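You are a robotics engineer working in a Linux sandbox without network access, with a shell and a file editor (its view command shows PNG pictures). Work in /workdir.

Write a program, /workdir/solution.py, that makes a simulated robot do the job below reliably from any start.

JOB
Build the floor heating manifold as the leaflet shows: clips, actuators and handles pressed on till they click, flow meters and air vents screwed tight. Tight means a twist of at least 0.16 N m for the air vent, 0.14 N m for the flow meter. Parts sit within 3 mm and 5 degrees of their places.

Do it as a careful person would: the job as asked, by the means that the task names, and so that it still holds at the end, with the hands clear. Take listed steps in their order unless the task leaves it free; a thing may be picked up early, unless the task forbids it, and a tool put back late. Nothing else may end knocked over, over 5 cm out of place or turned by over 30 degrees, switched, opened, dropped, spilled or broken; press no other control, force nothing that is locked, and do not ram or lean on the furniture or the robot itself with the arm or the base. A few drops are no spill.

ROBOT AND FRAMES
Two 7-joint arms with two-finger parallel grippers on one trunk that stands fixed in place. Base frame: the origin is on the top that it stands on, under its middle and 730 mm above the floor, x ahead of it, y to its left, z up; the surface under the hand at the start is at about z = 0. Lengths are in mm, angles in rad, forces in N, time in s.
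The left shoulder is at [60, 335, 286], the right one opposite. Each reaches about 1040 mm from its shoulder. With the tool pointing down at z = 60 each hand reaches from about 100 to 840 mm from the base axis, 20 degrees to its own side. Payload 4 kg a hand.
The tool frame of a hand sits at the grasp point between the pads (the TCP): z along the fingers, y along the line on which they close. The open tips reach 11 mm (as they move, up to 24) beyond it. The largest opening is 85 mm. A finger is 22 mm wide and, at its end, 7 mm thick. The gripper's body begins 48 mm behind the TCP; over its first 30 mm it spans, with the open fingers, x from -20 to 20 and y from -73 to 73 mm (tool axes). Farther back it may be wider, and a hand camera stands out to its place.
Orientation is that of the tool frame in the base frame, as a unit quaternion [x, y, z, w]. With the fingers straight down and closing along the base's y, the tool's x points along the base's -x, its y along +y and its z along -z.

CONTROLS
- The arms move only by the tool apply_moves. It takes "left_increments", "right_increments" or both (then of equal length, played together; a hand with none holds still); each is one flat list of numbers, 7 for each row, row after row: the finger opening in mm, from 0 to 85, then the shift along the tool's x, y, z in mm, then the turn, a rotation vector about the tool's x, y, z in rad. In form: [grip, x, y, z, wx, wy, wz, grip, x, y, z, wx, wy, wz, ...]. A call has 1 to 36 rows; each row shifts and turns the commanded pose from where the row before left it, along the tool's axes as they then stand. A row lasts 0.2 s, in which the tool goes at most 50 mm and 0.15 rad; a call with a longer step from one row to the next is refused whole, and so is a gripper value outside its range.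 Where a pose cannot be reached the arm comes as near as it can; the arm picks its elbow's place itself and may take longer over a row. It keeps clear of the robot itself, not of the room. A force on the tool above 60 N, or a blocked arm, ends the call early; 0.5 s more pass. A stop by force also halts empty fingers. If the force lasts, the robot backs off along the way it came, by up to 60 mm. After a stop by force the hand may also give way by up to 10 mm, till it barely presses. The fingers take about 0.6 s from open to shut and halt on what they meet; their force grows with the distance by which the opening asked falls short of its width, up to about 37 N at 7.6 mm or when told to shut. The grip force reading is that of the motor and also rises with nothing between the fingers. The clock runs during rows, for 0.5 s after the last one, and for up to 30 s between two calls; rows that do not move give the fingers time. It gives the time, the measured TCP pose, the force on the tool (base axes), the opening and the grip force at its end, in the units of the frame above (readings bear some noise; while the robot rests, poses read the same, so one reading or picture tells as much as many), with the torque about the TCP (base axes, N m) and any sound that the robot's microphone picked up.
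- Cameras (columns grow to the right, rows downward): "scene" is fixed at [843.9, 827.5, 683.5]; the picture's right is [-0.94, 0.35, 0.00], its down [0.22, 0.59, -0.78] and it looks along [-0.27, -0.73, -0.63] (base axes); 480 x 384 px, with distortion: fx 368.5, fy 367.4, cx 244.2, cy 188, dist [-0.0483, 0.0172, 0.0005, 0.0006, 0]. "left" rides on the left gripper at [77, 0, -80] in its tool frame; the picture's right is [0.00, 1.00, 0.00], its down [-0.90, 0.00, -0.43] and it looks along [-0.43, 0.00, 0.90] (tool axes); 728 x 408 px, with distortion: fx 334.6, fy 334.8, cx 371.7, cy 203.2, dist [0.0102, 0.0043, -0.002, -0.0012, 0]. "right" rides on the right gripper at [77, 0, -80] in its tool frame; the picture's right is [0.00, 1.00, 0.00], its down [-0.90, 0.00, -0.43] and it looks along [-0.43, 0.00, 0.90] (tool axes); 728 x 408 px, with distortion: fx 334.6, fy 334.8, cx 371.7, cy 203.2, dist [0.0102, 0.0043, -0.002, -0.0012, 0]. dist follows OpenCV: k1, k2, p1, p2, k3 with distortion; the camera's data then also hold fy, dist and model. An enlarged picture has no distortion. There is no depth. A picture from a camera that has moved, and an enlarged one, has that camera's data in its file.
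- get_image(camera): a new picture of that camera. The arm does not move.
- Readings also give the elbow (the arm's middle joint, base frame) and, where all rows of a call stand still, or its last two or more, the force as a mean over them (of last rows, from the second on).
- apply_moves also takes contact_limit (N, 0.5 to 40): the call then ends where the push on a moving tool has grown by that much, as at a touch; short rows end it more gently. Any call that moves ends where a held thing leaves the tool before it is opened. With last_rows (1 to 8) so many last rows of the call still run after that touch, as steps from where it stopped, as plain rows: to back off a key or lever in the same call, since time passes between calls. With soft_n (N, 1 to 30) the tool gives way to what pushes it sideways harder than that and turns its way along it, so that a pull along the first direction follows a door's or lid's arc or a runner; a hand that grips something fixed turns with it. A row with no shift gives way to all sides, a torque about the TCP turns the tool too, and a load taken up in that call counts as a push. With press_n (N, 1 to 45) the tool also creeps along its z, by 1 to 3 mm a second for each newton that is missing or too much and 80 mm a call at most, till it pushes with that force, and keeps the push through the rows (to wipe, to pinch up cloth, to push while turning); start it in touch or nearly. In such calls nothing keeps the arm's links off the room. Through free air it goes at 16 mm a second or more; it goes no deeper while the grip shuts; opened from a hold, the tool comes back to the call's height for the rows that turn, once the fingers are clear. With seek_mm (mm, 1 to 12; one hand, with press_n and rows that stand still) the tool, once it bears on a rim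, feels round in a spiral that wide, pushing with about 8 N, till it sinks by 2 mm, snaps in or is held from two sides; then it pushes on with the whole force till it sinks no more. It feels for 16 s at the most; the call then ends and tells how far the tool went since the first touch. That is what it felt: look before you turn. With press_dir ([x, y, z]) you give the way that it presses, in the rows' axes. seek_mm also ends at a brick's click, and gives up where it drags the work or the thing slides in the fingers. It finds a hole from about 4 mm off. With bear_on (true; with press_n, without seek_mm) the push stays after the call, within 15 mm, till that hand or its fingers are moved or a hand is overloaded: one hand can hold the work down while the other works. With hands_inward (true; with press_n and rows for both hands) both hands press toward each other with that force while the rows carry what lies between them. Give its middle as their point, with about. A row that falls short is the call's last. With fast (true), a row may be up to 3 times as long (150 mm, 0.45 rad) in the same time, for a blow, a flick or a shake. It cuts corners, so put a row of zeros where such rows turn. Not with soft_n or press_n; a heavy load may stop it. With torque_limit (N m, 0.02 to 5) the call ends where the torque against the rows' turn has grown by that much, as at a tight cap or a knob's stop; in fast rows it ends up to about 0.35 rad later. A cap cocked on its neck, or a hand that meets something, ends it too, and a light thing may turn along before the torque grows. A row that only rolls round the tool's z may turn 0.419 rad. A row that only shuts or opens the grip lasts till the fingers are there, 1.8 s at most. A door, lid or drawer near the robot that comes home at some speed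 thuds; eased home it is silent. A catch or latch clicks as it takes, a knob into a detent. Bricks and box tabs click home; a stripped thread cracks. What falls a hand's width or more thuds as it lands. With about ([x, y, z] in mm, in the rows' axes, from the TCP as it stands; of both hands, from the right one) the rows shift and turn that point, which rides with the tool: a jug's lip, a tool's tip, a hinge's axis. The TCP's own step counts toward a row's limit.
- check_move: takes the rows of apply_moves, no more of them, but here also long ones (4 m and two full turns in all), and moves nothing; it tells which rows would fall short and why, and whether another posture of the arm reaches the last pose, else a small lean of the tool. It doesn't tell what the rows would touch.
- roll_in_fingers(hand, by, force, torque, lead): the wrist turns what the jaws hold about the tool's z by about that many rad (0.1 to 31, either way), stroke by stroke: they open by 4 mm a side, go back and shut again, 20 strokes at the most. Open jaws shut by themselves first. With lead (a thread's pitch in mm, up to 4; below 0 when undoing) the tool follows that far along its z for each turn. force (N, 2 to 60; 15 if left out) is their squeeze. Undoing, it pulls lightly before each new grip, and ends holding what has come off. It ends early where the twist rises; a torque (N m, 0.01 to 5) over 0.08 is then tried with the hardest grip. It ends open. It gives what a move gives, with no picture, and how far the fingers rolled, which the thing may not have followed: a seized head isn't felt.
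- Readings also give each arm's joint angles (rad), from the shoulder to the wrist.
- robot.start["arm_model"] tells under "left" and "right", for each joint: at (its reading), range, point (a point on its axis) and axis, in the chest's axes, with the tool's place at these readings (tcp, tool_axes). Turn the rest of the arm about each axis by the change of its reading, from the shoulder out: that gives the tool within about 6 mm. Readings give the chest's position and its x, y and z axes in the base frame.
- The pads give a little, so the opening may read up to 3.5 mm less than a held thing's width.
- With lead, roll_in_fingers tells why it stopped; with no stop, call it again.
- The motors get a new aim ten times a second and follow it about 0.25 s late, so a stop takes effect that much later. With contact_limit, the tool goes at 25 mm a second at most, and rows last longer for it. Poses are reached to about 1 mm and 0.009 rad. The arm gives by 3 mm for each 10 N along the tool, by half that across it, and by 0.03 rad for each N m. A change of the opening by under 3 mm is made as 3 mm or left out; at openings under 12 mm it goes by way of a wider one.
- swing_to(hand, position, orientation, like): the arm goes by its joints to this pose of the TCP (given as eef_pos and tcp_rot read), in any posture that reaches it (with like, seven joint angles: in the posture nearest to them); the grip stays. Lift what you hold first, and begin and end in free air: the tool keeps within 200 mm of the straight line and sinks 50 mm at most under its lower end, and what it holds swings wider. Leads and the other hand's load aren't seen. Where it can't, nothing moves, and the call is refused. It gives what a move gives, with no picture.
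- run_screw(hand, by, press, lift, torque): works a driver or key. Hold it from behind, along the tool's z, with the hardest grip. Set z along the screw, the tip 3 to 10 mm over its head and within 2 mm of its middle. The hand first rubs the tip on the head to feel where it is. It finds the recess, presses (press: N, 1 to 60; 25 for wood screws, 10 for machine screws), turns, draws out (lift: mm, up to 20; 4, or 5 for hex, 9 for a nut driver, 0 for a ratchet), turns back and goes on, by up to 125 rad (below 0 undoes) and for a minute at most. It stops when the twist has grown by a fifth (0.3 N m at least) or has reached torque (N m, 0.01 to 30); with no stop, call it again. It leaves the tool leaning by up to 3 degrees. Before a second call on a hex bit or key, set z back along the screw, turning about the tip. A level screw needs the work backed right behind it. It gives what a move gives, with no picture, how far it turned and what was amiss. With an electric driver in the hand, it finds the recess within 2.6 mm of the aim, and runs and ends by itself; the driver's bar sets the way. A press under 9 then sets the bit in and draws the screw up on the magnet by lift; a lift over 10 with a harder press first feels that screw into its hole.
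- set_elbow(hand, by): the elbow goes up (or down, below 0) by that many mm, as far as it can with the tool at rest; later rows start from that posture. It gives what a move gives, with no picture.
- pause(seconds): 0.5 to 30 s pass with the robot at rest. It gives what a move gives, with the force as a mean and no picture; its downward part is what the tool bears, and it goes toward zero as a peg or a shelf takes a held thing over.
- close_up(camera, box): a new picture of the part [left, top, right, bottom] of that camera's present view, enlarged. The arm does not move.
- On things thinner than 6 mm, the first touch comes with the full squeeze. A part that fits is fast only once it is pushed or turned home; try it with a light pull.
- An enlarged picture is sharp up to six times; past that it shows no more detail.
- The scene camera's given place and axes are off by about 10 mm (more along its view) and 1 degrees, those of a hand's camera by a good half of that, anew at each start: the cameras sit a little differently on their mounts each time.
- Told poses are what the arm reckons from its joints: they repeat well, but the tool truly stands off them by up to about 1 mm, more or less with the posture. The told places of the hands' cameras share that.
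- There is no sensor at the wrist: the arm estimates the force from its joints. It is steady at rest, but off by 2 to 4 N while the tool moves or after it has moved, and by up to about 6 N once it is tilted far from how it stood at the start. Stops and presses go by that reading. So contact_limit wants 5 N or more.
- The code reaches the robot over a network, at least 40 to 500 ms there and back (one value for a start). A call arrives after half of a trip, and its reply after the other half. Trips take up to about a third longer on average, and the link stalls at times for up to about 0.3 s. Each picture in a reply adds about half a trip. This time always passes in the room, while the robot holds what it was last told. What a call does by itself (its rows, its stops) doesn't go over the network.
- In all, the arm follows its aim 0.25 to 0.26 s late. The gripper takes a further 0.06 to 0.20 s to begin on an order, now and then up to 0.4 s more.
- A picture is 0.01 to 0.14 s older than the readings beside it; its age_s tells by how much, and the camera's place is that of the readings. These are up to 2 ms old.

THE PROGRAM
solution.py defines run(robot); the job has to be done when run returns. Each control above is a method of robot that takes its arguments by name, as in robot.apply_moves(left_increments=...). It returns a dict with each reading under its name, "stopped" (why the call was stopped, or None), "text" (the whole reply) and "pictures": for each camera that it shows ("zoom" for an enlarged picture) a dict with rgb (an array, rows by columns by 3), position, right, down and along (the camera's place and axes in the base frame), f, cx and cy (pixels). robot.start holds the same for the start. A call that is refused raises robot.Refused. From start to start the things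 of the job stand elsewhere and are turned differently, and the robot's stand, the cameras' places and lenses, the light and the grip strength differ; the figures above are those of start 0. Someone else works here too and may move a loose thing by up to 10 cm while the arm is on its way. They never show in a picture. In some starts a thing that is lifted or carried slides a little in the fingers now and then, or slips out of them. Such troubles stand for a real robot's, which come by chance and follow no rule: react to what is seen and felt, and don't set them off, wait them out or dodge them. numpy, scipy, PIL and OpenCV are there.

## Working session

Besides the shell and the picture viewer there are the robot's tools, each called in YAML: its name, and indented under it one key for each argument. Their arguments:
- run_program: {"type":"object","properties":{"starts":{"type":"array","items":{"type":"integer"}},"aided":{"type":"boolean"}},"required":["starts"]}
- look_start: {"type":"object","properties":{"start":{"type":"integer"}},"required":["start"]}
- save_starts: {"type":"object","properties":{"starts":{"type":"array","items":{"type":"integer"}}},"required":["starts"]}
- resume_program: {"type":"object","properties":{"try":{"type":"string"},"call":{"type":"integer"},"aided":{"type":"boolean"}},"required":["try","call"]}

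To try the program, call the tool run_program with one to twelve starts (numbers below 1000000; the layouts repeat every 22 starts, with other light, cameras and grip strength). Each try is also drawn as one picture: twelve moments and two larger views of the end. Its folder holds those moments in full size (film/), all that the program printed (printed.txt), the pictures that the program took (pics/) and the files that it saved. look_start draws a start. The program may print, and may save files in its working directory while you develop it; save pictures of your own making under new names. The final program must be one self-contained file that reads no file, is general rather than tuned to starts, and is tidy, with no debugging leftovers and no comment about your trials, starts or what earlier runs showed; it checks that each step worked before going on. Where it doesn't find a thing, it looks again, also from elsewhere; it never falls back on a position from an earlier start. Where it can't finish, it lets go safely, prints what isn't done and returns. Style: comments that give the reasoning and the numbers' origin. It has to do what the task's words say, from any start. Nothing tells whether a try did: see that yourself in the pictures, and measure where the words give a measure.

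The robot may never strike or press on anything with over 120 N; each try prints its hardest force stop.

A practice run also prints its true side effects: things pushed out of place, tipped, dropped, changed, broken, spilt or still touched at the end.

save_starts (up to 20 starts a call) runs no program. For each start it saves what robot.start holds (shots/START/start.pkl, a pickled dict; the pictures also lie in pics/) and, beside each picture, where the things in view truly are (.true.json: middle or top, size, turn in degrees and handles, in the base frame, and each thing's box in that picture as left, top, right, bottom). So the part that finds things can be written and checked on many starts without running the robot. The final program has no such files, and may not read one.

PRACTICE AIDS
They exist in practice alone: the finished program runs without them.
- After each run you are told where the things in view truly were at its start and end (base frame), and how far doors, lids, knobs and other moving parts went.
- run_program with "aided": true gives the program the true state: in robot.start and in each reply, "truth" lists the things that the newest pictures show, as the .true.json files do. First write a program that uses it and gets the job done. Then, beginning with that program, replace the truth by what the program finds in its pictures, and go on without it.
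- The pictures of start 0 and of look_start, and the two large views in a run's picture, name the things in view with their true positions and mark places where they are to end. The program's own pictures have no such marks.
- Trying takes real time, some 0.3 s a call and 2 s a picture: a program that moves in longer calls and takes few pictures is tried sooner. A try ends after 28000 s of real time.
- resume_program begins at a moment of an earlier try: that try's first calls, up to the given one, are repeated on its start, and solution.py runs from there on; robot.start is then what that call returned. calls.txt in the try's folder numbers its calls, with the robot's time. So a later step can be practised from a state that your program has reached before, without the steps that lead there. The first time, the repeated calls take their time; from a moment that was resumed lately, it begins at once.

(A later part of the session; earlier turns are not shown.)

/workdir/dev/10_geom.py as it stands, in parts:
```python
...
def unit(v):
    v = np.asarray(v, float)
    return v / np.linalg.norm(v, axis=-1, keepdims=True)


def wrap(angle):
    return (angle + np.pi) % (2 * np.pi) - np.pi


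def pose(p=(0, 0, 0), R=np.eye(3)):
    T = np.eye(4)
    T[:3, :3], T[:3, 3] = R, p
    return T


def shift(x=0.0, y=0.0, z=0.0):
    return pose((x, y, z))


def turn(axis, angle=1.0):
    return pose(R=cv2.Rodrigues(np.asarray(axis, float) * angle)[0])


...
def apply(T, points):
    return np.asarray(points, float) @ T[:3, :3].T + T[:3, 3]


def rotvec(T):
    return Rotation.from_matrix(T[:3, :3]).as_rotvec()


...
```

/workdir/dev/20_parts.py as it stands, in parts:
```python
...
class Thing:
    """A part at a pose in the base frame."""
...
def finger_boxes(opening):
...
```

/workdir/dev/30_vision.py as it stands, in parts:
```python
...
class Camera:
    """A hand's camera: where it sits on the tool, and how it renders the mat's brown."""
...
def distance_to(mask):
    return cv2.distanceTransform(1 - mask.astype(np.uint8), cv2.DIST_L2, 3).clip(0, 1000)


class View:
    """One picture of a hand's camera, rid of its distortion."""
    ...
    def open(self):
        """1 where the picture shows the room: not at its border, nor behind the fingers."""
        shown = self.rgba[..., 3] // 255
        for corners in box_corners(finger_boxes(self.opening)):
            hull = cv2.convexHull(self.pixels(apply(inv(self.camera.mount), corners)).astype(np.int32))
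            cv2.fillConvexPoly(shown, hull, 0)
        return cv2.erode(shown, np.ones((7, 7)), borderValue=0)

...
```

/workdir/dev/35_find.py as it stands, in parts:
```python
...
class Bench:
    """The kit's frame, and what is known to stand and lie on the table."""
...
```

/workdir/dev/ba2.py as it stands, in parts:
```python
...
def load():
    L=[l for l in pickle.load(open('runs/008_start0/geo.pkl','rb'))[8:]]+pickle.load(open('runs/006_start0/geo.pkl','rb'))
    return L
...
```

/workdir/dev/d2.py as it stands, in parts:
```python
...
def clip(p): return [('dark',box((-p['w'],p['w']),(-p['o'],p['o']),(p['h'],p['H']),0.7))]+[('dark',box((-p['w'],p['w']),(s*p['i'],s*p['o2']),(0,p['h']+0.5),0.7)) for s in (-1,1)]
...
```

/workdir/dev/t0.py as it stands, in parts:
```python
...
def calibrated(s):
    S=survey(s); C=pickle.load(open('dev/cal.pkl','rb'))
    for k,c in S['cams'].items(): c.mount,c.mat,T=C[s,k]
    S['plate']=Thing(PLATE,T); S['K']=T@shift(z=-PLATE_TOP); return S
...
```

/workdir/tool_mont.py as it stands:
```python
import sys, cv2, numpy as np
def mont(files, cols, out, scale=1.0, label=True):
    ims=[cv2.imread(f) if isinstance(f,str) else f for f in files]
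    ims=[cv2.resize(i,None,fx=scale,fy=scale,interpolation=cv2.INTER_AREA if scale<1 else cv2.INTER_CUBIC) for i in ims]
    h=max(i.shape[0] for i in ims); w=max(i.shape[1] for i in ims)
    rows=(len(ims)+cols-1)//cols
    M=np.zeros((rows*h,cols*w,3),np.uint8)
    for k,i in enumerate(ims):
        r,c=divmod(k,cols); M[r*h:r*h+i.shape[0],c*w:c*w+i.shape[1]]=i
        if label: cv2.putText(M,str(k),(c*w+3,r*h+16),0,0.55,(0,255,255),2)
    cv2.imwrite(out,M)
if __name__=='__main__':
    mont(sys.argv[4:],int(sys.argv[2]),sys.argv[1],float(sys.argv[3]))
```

```bash
cd /workdir; python3 tool_mont.py v/m1.png 4 0.9 $(for s in 1 3 5 6 10 14 16 19; do ls shots/$s/pics/*scene*.png | head -1; done); python3 - <<'E'
import pickle,numpy as np
for s in (0,6,10,16):
    d=pickle.load(open(f'/workdir/shots/{s}/start.pkl','rb')); print(s,[ (k,np.round(d[k],1).tolist()) for k in d if 'chest pos' in k or 'eef' in k], d['pictures']['scene']['position'])
print(list(d))
E
```

```text
0 [('left_eef_pos', [430.7, 160.9, 337.6]), ('right_eef_pos', [434.2, -151.2, 265.9]), ('chest position', [0.1, 0.0, 285.8])] [843.9 827.5 683.5]
6 [('left_eef_pos', [425.3, 174.9, 316.2]), ('right_eef_pos', [499.1, -335.2, 244.5]), ('chest position', [-0.2, -0.0, 285.7])] [1619.9  163.1  866. ]
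10 [('left_eef_pos', [437.9, 140.3, 317.1]), ('right_eef_pos', [477.7, -258.8, 296.6]), ('chest position', [0.0, 0.1, 285.8])] [ 1332.7 -1208.8  1161. ]
16 [('left_eef_pos', [435.2, 148.5, 347.6]), ('right_eef_pos', [428.5, -167.2, 334.4]), ('chest position', [0.0, -0.0, 285.8])] [866.1 498.5 938. ]
['stopped', 'text', 'clock', 'left_eef_pos', 'left_tcp_rot', 'left_contact_force', 'left_ft_torque', 'left_opening', 'left_grasp_force', 'left_joint angles', 'left_elbow', 'right_eef_pos', 'right_tcp_rot', 'right_contact_force', 'right_ft_torque', 'right_opening', 'right_grasp_force', 'right_joint angles', 'right_elbow', 'chest position', 'chest axes', 'pictures', 'arm_model']
```

View /workdir/v/m1.png

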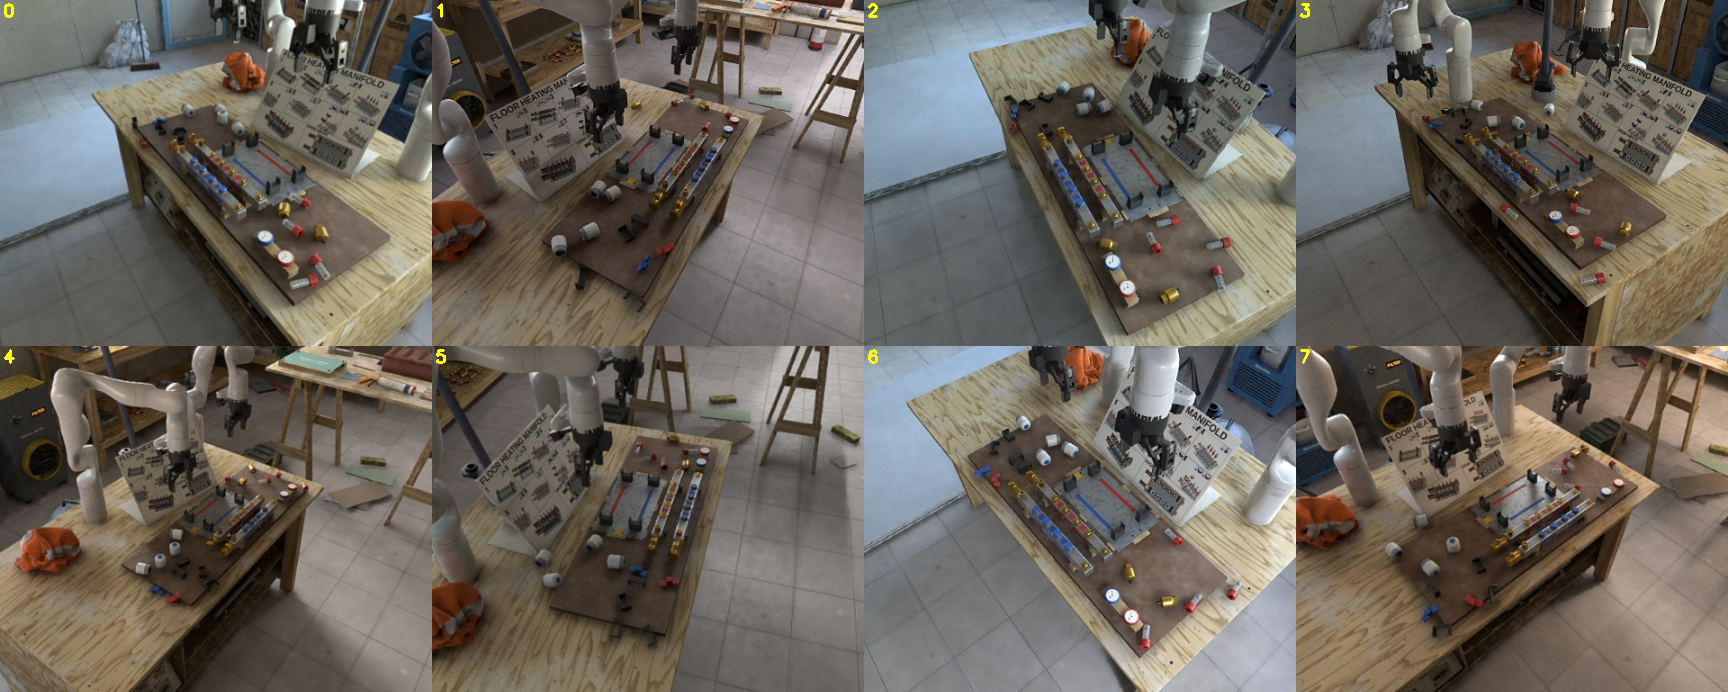

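```bash
cd /workdir; ls runs/009_start0 runs/009_start0/pics | head -30; python3 - <<'E'
exec(open('dev/t0.py').read())
for s in (0,6):
    S=calibrated(s); K=S['K']
    for n,side,v in S['log']:
        if 'zoom' in n: 
            if s==0: print(n,v.rgba.shape,v.f)
            continue
        T=inv(K)@v.tool; print(s,n,side,T[:3,3].round(),'x',T[:3,0].round(2),'z',T[:3,2].round(2))
print(v.rgba.shape)
E
cat runs/013_start0/log.txt | cut -c1-250 | head -30
```

```text
runs/009_start0:
calls.txt
film
film.png
pics
printed.txt
solution.py
survey.pkl

runs/009_start0/pics:
000_left.json
000_left.png
000_right.json
000_right.png
000_scene.json
000_scene.png
004_left.json
004_left.png
005_zoom.json
005_zoom.png
009_left.json
009_left.png
013_left.json
013_left.png
017_left.json
017_left.png
018_zoom.json
018_zoom.png
019_zoom.json
019_zoom.png
0 plate left [ -0. -31. 299.] x [0.   1.   0.08] z [ 0.    0.08 -1.  ]
plate_zoom (409, 728, 4) 678.6
0 plate left [ -4. -39. 300.] x [-0.99  0.01  0.17] z [-0.17 -0.   -0.99]
0 plate left [  0. -42. 280.] x [-0.   -1.    0.08] z [-0.   -0.08 -1.  ]
0 area left [344. -20. 366.] x [-0.97  0.    0.25] z [-0.25 -0.   -0.97]
area_zoom (409, 728, 4) 874.4
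area_zoom (409, 728, 4) 873.4
area_zoom (409, 728, 4) 871.2
area_zoom (409, 728, 4) 871.7
0 area left [195. -20. 339.] x [-0.98  0.   -0.18] z [ 0.18 -0.   -0.98]
0 area left [329. 115. 339.] x [ 0.    0.98 -0.18] z [-0.   -0.18 -0.98]
0 plate right [ -0. -32. 300.] x [0.   1.   0.08] z [ 0.    0.08 -1.  ]
plate_zoom (409, 728, 4) 678.6
0 plate right [  3. -40. 300.] x [ 0.99 -0.    0.17] z [ 0.17 -0.   -0.99]
0 plate right [ -1. -42. 280.] x [-0.   -1.    0.08] z [ 0.   -0.08 -1.  ]
0 area right [-345.  -19.  367.] x [ 0.97 -0.01  0.25] z [ 0.25 -0.   -0.97]
area_zoom (409, 728, 4) 874.4
area_zoom (409, 728, 4) 873.4
area_zoom (409, 728, 4) 871.2
area_zoom (409, 728, 4) 871.7
0 area right [-196.  -19.  340.] x [ 0.98 -0.   -0.18] z [-0.18  0.   -0.98]
0 area right [-330.  116.  340.] x [ 0.01  0.98 -0.18] z [ 0.   -0.18 -0.98]
6 plate left [  1. -32. 299.] x [0.   1.   0.07] z [ 0.    0.07 -1.  ]
6 plate left [ -3. -40. 300.] x [-0.99 -0.    0.17] z [-0.17 -0.   -0.99]
6 plate left [  1. -43. 280.] x [-0.   -1.    0.08] z [ 0.   -0.08 -1.  ]
6 area left [196. -21. 340.] x [-0.98  0.   -0.18] z [ 0.18 -0.   -0.98]
6 area left [331. 114. 340.] x [ 0.01  0.98 -0.18] z [ 0.   -0.18 -0.98]
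6 plate right [  0. -32. 299.] x [-0.    1.    0.08] z [ 0.    0.08 -1.  ]
6 plate right [  4. -40. 301.] x [0.99 0.   0.17] z [ 0.17 -0.   -0.99]
6 plate right [  1. -43. 280.] x [ 0.   -1.    0.08] z [ 0.   -0.08 -1.  ]
6 area right [-345.  -20.  366.] x [0.97 0.   0.26] z [ 0.26 -0.   -0.97]
6 area right [-194.  -19.  339.] x [ 0.98 -0.   -0.18] z [-0.18 -0.   -0.98]
6 area right [-329.  115.  339.] x [ 0.    0.98 -0.18] z [ 0.   -0.18 -0.98]
(408, 728, 4)
   T saddle clip [593.0, -297.0, 24.0] -26.0 90
shut 65.3 [ 602.3 -301.    42.1] F [ 1.6 -1.4  4.3] M [ 0.08 -0.08  0.07] w 49.7 36.4  
[[ 0.42  0.6   0.8   0.86  0.73  0.47  0.23]
 [-2.17 -1.97 -1.77 -1.57 -1.37 -1.17 -0.97]]
set 39.5 81.9 [ 540.1 -290.1   40.9] F [ 0.6 -4.9  2.5] M [-0.07 -0.11  0.16] w 49.7 36.6  stopped in row 7 (right hand): the force on the tool changed by as much as was asked; the commanded pose now lies on the row's line, as far along as the tool g
rest 82.8 [ 540.1 -290.1   40.9] F [ 0.6 -4.9  2.4] M [-0.08 -0.1   0.16] w 49.7 36.4  
open 84.0 [ 540.1 -290.1   40.9] F [ 0.7 -5.   2. ] M [-0.1  -0.11  0.15] w 66.5 0.0  
   T saddle clip [541.0, -272.0, 29.0] -91.0 0
shut 94.0 [ 541.  -272.4   42.8] F [ 1.7 -1.3  2. ] M [ 0.26  0.19 -0.03] w 48.5 35.9  
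dn 105.8 [406.4 -41.9  84.1] F [ 0.2 -0.4  4.1] M [0.05 0.08 0.  ] w 48.5 37.5  stopped in row 19 (right hand): the force on the tool changed by as much as was asked; the commanded pose now lies on the row's line, as far along as the tool got
rest 106.7 [406.4 -41.8  84.1] F [ 0.3 -0.3  3.8] M [0.05 0.07 0.  ] w 48.5 36.4  
press 10 108.3 [406.4 -41.5  84. ] F [-1.  -1.2  9.6] M [0.04 0.08 0.  ] w 48.5 36.8  
press 20 109.8 [406.2 -41.5  84. ] F [-3.6 -3.8 20.1] M [0.03 0.11 0.01] w 48.5 36.7  
press 30 111.4 [406.  -41.9  83.3] F [-7.  -5.4 30. ] M [-0.05  0.31  0.04] w 48.5 36.4 {'heard': 'snap'} heard: snap
ease 112.5 [406.  -41.9  83.3] F [-1.6  1.7 -0.3] M [0.05 0.07 0.06] w 48.5 37.1  
open 114.3 [406.  -41.9  83.3] F [ 0.  -0.1  3.8] M [0.04 0.03 0.04] w 66.5 0.1  
   T saddle clip [406.0, -42.0, 69.0] -90.0 0
   T flow bar [407.0, 41.0, 63.0] 90.0 0
shut 134.2 [421.3 262.   53.4] F [10.2 -9.4 25.1] M [-0.65  0.3   0.45] w 19.2 36.4  
[[0.38 0.57 0.77 0.85 0.67 0.5  0.33]
 [0.97 1.17 1.37 1.57 1.77 1.97 2.17]]
set 34.5 149.1 [480.  330.9  40.3] F [0.7 1.1 0.8] M [ 0.   -0.09 -0.05] w 0.0 28.9  stopped in row 5 (left hand): the force on the tool changed by as much as was asked; the commanded pose now lies on the row's line, as far along as the tool got
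rest 150.0 [479.8 330.5  40.5] F [0.4 2.2 1.3] M [ 0.05 -0.11 -0.03] w 0.0 29.5  
open 151.2 [479.9 330.5  40.6] F [1.6 1.9 1.3] M [ 0.03  0.03 -0.18] w 49.7 0.0  
   T flow meter [400.0, 314.0, 26.0] 38.0 97
```

```bash
cd /workdir; cat > dev/40_room.py <<'E'
# ---------------------------------------------------------------------------------------------
# Room for the hand.  Everything is come at from above, so a map of heights tells what is free.
# ---------------------------------------------------------------------------------------------

HEADROOM = 2.5  # over a thing; heights are known to about 1 mm, and the arm keeps to them as well


def box_points(lo, hi, spacing):
    """Points all over the faces of a box."""
    grid = np.stack(np.meshgrid(*(np.linspace(a, b, int((b - a) / spacing) + 2) for a, b in zip(lo, hi))), axis=-1).reshape(-1, 3)
    return grid[((grid == lo) | (grid == hi)).any(1)]


@functools.lru_cache(None)
def hand_points(opening):
    """Points all over the gripper; they are sparse on its body, which is taken 4 mm larger for that."""
    fingers = [box_points(lo, hi, 4 if hi[0] - lo[0] < 23 and hi[1] - lo[1] < 14 else 8) for lo, hi in finger_boxes(opening)]
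    return np.vstack(fingers + [box_points(lo - 4, hi + 4, 15) for lo, hi in HAND_BOXES]).astype(np.float32)


class Relief:
    """The height of the table and of some things on it, for each square mm of the kit's frame."""

    CORNER, SIZE = np.array([-900, -480]), np.array([1700, 1000])
    MARGINS = (0, 2, 4, 6, 9, 12)

    def __init__(self, bench, things):
        self.to_map = shift(*-self.CORNER) @ inv(bench.frame)
        heights = np.zeros(self.SIZE, np.float32)
        (x0, y0), (x1, y1) = np.transpose(MAT) - self.CORNER
        heights[x0:x1, y0:y1] = MAT_TOP
        heights[:, bench.TABLE[1][1] - self.CORNER[1]:] = 130  # the back of the table isn't surveyed, and clothes lie there
        for thing in things:
            T, shape = self.to_map @ thing.T, thing.kind.shape
            for (_, corners), faces in zip(shape.solids, np.split(shape.faces @ inv(T), shape.first_face[1:])):
                ends = apply(T, corners)[:, :2]
                (x0, y0), (x1, y1) = np.clip([ends.min(0), ends.max(0) + 2], 0, self.SIZE).astype(int)
                room = -(np.stack(np.mgrid[x0:x1, y0:y1], axis=2) @ faces[:, :2].T + faces[:, 3])
                up = faces[:, 2] > 0.05
                top = ((room[..., up] + 0.5) / faces[up, 2]).min(2)
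                within = (room - faces[:, 2] * top[..., None] > -0.6).all(2)
                heights[x0:x1, y0:y1] = np.maximum(heights[x0:x1, y0:y1], (top - 0.5) * within)
        self.maps = [heights]  # the same, with everything widened by each of MARGINS
        for more in np.diff(self.MARGINS):
            self.maps.append(cv2.dilate(self.maps[-1], cv2.getStructuringElement(cv2.MORPH_ELLIPSE, (2 * more + 1,) * 2)))

    def cells(self, in_map):
        x, y = ((in_map[..., i] + 0.5).clip(0, self.SIZE[i] - 1).astype(np.int32) for i in (0, 1))
        return x * int(self.SIZE[1]) + y

    def room(self, poses, points):
        """For points carried to each of the poses, the widest margin that they keep sideways; -1: none."""
        poses, found = (self.to_map @ np.reshape(poses, (-1, 4, 4))).astype(np.float32), []
        for T in np.array_split(poses, len(poses) // 100 + 1):
            q = points @ T[:, :3, :3].transpose(0, 2, 1) + T[:, None, :3, 3]
            cells, z, free = self.cells(q), q[..., 2] - HEADROOM, np.arange(len(T))
            found.append(np.full(len(T), -1))
            for margin, heights in zip(self.MARGINS, self.maps):
                free = free[(heights.ravel()[cells[free]] <= z[free]).all(1)]
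                found[-1][free] = margin
        return np.concatenate(found)

    def rise(self, T, points):
        """How far points carried at a pose must go up to be level with the tops of all that is near."""
        q = apply(self.to_map @ T, points)
        return (self.maps[-1].ravel()[self.cells(q)] - q[:, 2]).max()

    def elbow_room(self, points):
        """For points on the table, the distance to the nearest thing that stands on it or on the mat."""
        return distance_to(self.maps[0] > MAT_TOP + 1).ravel()[self.cells(apply(self.to_map, points))]
E
cat > dev/45_arm.py <<'E'
# ---------------------------------------------------------------------------------------------
# An arm.  Its shoulder and wrist are ball joints, so its postures can be worked out directly; the
# lengths and the joints' ranges are those of the robot's arm model.
# ---------------------------------------------------------------------------------------------

UPPER_ARM, FOREARM, HAND = 420.8, 314.4, 309.5
JOINT_RANGE = np.array([(-3.054, 3.054), (-2.199, 2.199), (-3.054, 3.054), (0.035, 2.531), (-3.054, 3.054), (-2.042, 2.042), (-3.054, 3.054)])
SWIVELS = np.radians(np.arange(-45, 61, 15))  # of the elbow, from straight up toward its own side
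DOWN = turn(Y, np.pi)  # fingers down, the camera on the robot's side
UNREACHABLE = 100.0


class Stuck(Exception):
    """A move can't be made, or didn't do what it was meant to."""


def raised(T, height):
    return shift(z=height) @ T


def zyz(M):
    return np.stack([np.arctan2(M[..., 1, 2], M[..., 0, 2]), np.arccos(M[..., 2, 2].clip(-1, 1)), np.arctan2(M[..., 2, 1], -M[..., 2, 0])], axis=-1)


class Arm:
    def __init__(self, robot, side):
        self.robot, self.side = robot, side
        self.sign = 1 if side == 'left' else -1
        self.shoulder = np.array([60, 335 * self.sign, 286.0])
        self.senses = np.array([-self.sign, 1, self.sign, 1, self.sign, 1, self.sign])
        self.camera, self.grip = Camera(), 85
        self.load = None  # what the fingers hold, posed in the tool's frame
        self.note(robot.start)
        self.aim = self.tool  # the commanded pose, on which the next rows build

    def note(self, reply):
        position, quaternion, self.joints, self.force, self.torque, self.opening = (
            np.array(reply[f'{self.side}_{name}'], float)
            for name in ('eef_pos', 'tcp_rot', 'joint angles', 'contact_force', 'ft_torque', 'opening'))
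        self.tool = pose(position, Rotation.from_quat(quaternion).as_matrix())
        return reply

    @property
    def points(self):
        """The gripper with its load."""
        if self.load is None:
            return hand_points(self.grip)
        return np.vstack([hand_points(int(self.opening)), apply(self.load.T, self.load.kind.shape.skin)]).astype(np.float32)

    def postures(self, T):
        """The joint angles for each swivel and either flip of the wrist, and how awkward each is."""
        line = T[:3, 3] - HAND * T[:3, 2] - self.shoulder
        span = np.linalg.norm(line)
        bend = np.arccos(np.clip((span ** 2 - UPPER_ARM ** 2 - FOREARM ** 2) / (2 * UPPER_ARM * FOREARM), -1, 0.9999))
        lift = np.arctan2(FOREARM * np.sin(bend), UPPER_ARM + FOREARM * np.cos(bend))
        line = line / span
        up = unit(Z - line[2] * line)
        across = np.outer(np.cos(SWIVELS), up) + np.outer(np.sin(SWIVELS), self.sign * np.cross(up, line))
        hinge = np.cross(across, line)
        upper, fore = (np.stack([np.sin(a) * line - np.cos(a) * across, hinge, np.cos(a) * line + np.sin(a) * across], axis=2)
                       for a in (lift, lift - bend))
        arm = np.column_stack([zyz(upper), np.full(len(SWIVELS), bend)])
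        wrist = zyz(fore.transpose(0, 2, 1) @ T[:3, :3] * [-1, -1, 1])
        joints = np.vstack([np.hstack([arm, w]) for w in (wrist, wrap(wrist * [1, -1, 1] + [np.pi, 0, np.pi]))]) * self.senses
        spare = np.minimum(joints - JOINT_RANGE[:, 0], JOINT_RANGE[:, 1] - joints).min(1)
        awkward = 5 * np.maximum(0.4 - spare, 0) + 0.4 * np.abs(np.tile(SWIVELS, 2) - 0.15) + 0.8 * (joints[:, 5] < 0)
        return joints, awkward + UNREACHABLE * (spare < 0.1)

    def posture(self, *poses):
        """The easiest posture at the first of some poses from which rows reach the others, and its cost."""
        joints, awkward = map(np.array, zip(*map(self.postures, poses)))
        costs = awkward.max(0) + UNREACHABLE * (np.abs(joints - joints[0]).max((0, 2)) > 1.5)
        return joints[0, costs.argmin()], costs.min()

    def cost(self, *poses):
        return self.posture(*poses)[1]

    def tool_at(self, joints):
        q = joints * self.senses
        T = shift(*self.shoulder) @ pose(R=Rotation.from_euler('ZYZ', q[:3]).as_matrix()) @ shift(z=UPPER_ARM) @ turn(Y, q[3])
        return T @ shift(z=FOREARM) @ pose(R=Rotation.from_euler('ZYZ', q[4:] + [0, 0, np.pi]).as_matrix()) @ shift(z=HAND)

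    def fly(self, relief, T, *later):
        """Swings to a pose, in a posture that also suits the later ones; over things, if they are in the way."""
        goal, cost = self.posture(T, *later)
        if cost >= UNREACHABLE:
            raise Stuck('a pose is out of reach')
        for height in (0, 50, 100, 170, 250):
            tops = [self.lifted(*end, height) for end in ((self.aim, self.joints), (T, goal))] if height else []
            route = [self.joints]
            for joints in tops + [goal]:
                # Short pieces keep the tool near their straight line, as swing_to asks.
                route += list(np.linspace(route[-1], joints, int(np.abs(joints - route[-1])[:6].max() / 0.9) + 2)[1:])
            way = [self.tool_at(q) for a, b in zip(route, route[1:]) for q in np.linspace(a, b, 20)]
            least = min(relief.rise(way[0], self.points), relief.rise(way[-1], self.points), key=lambda rise: -rise)
            if all(relief.rise(W, self.points) < max(-12, least + 3) for W in way):
                for joints in route[1:-1]:
                    self.swing(self.tool_at(joints), joints)
                return self.swing(T, goal)
        raise Stuck('there is no free way')

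    def lifted(self, T, joints, height):
        """A posture like the given one with the tool that much higher, drawn in where the arm is too short."""
        inward = unit((self.shoulder - T[:3, 3]) * [1, 1, 0])
        options = [self.postures(shift(*(d * inward + height * Z)) @ T) for d in (0, 40, 80, 130, -40, -80)]
        q, awkward = map(np.concatenate, zip(*options))
        return q[(awkward + np.abs(q - joints).sum(1) + np.repeat(np.arange(len(options)), len(q) // len(options))).argmin()]

    def swing(self, T, like):
        try:
            reply = self.note(self.robot.swing_to(hand=self.side, position=T[:3, 3].tolist(), like=like.tolist(),
                                                  orientation=Rotation.from_matrix(T[:3, :3]).as_quat().tolist()))
        except self.robot.Refused as why:
            raise Stuck(f'a swing was refused: {why}')
        self.aim = self.tool if reply['stopped'] else T
        if np.linalg.norm(self.tool[:3, 3] - T[:3, 3]) > 5:
            raise Stuck('a swing fell short')

    def play(self, rows, **options):
        flat = [float(x) for row in rows for x in (self.grip, *row)]
        reply = self.note(self.robot.apply_moves(**{f'{self.side}_increments': flat}, **options))
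        if reply['stopped'] or 'press_n' in options:
            self.aim = self.tool
        return reply

    def slide(self, T, step=20, **options):
        """Goes straight to a pose in rows of step mm; tells whether it got there without a stop."""
        way = inv(self.aim) @ T
        count = min(36, int(max(np.linalg.norm(way[:3, 3]) / step, np.linalg.norm(rotvec(way)) / 0.05)) + 1)
        twist = rotvec(way) / count
        self.aim = T
        stopped = self.play([(*turn(twist, -i)[:3, :3] @ way[:3, 3] / count, *twist) for i in range(count)], **options)['stopped']
        if not stopped and np.linalg.norm(self.tool[:3, 3] - T[:3, 3]) > 8:
            self.aim = self.tool
            raise Stuck('a move fell short')
        return not stopped

    def stay(self, rows, **options):
        return self.play(np.zeros((rows, 6)), **options)

    def fingers(self, opening):
        if opening != self.grip:
            self.grip = opening
            self.stay(1)

    def look(self, point=None, size=None):
        """A picture; with a point, an enlarged one that shows about size mm round it."""
        self.note(self.robot.pause(seconds=0.5))  # the arm lags its aim, and a picture the readings
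        if point is None:
            picture = self.robot.get_image(camera=self.side)['pictures'][self.side]
        else:
            whole = self.robot.start['pictures'][self.side]
            limits, q = np.array(whole['rgb'].shape[1::-1]), apply(inv(self.tool @ self.camera.mount), point)
            half = limits / 2 * np.clip(size * whole['f'] / np.linalg.norm(q) / limits[1], 1 / 6, 1)
            middle = np.clip(whole['f'] * q[:2] / q[2] + [whole['cx'], whole['cy']], half, limits - half)
            picture = self.robot.close_up(camera=self.side, box=[int(x) for x in (*(middle - half), *(middle + half))])['pictures']['zoom']
        return View(picture, self.camera, self.tool[:3, 3], self.opening)
E
cat > dev/t8.py <<'E'
exec(open('dev/t0.py').read())
for f in ('40_room','45_arm'): exec(compile(open(f'dev/{f}.py').read(),f,'exec'))
class R: start=pickle.load(open('shots/0/start.pkl','rb'))
for side in ('left','right'):
    a=Arm(R,side); print(a.joints, inv(a.tool)@a.tool_at(a.joints))
    t=time.time(); q,c=a.postures(a.tool); print(time.time()-t); print(np.c_[q,c][:9]); print(max(np.abs(a.tool_at(x)-a.tool).max() for x in q))
S=calibrated(0); B=Bench(S['plate']); K=B.frame
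B.bars={c:Thing(BARS[c],K@shift(0,v,66)) for c,v in (('red',-128.5),('blue',-194.5))}
t=time.time(); r=Relief(B,B.fixed+[Thing(METER,K@shift(250,0,27)@turn(X,1.6)),Thing(CLIP,K@shift(-250,0,27)@turn(X,2.6))]); print(time.time()-t,len(hand_points(40)))
t=time.time(); print(r.room([K@shift(200+i,0,40)@DOWN for i in range(0,1000)],hand_points(40))[:100]); print(time.time()-t)
cv2.imwrite('v/m1.png',cv2.applyColorMap((r.maps[0].T[::-1]*2).clip(0,255).astype('u1'),cv2.COLORMAP_JET)[:,200:1500])
E
OMP_NUM_THREADS=1 python3 dev/t8.py
```

```text
[-0.02  0.28 -0.6   1.48  0.16  1.43  2.56] [[ 1.   -0.   -0.   -6.73]
 [ 0.    1.   -0.    3.86]
 [ 0.    0.    1.    1.43]
 [ 0.    0.    0.    1.  ]]
0.00033736228942871094
[[  1.3    0.56   1.47   1.49  -0.56   1.59  -3.01 102.14]
 [  1.23   0.42   1.18   1.49  -0.39   1.5    3.1  102.49]
 [  0.98   0.29   0.74   1.49  -0.2    1.44   2.9    1.42]
 [  0.44   0.24   0.     1.49   0.     1.42   2.7    0.3 ]
 [ -0.1    0.29  -0.74   1.49   0.2    1.44   2.5    0.04]
 [ -0.35   0.42  -1.18   1.49   0.39   1.5    2.31   0.15]
 [ -0.43   0.56  -1.47   1.49   0.56   1.59   2.13   0.25]
 [ -0.42   0.71  -1.68   1.49   0.72   1.71   1.97   0.68]
 [  1.3    0.56   1.47   1.49   2.58  -1.59   0.14   1.17]]
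2.8421709430404007e-13
[-0.02  0.36 -0.64  1.63  0.23  1.23  2.48] [[ 1.    0.    0.   -7.21]
 [-0.    1.    0.   -3.67]
 [-0.   -0.    1.    2.67]
 [ 0.    0.    0.    1.  ]]
0.00023412704467773438
[[  1.29   0.63   1.39   1.64  -0.63   1.41  -2.96 101.92]
 [  1.19   0.48   1.1    1.64  -0.44   1.3    3.13 102.64]
 [  0.94   0.35   0.66   1.64  -0.23   1.23   2.91   1.47]
 [  0.46   0.3   -0.     1.64  -0.     1.2    2.69   0.22]
 [ -0.03   0.35  -0.66   1.64   0.23   1.23   2.46   0.04]
 [ -0.28   0.48  -1.1    1.64   0.44   1.3    2.24   0.15]
 [ -0.38   0.63  -1.39   1.64   0.63   1.41   2.05   0.25]
 [ -0.39   0.79  -1.61   1.64   0.79   1.55   1.89   0.36]
 [  1.29   0.63   1.39   1.64   2.51  -1.41   0.18   1.17]]
3.126388037344441e-13
0.06760430335998535 2882
[-1 -1 -1 -1 -1 -1 -1 -1 -1 -1 -1 -1 -1 -1 -1 -1 -1 -1 -1 -1 -1 -1 -1 -1 -1 -1 -1 -1 -1 -1 -1 -1 -1 -1 -1 -1 -1 -1 -1 -1 -1 -1 -1 -1 -1 -1 -1 -1 -1 -1 -1 -1 -1 -1 -1 -1
 -1 -1 -1 -1 -1 -1 -1 -1 -1 -1 -1 -1 -1 -1 -1 -1 -1 -1 -1 -1 -1 -1 -1 -1 -1 -1 -1 -1 -1 -1 -1 -1 -1 -1 -1 -1 -1 -1 -1 -1 -1 -1 -1 -1]
0.059607505798339844
```

```bash
cd /workdir; python3 - <<'E'
s=open('dev/45_arm.py').read()
s=s.replace("""            least = min(relief.rise(way[0], self.points), relief.rise(way[-1], self.points), key=lambda rise: -rise)
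            if all(relief.rise(W, self.points) < max(-12, least + 3) for W in way):
""","""            rises = [relief.rise(W, points) for W in way]
            if max(rises) < max(-12, rises[0] + 3, rises[-1] + 3):
""").replace("""        for height in (0, 50, 100, 170, 250):""","""        points = self.points
        for height in (0, 50, 100, 170, 250):""")
open('dev/45_arm.py','w').write(s)
E
```

```text
(no output)
```

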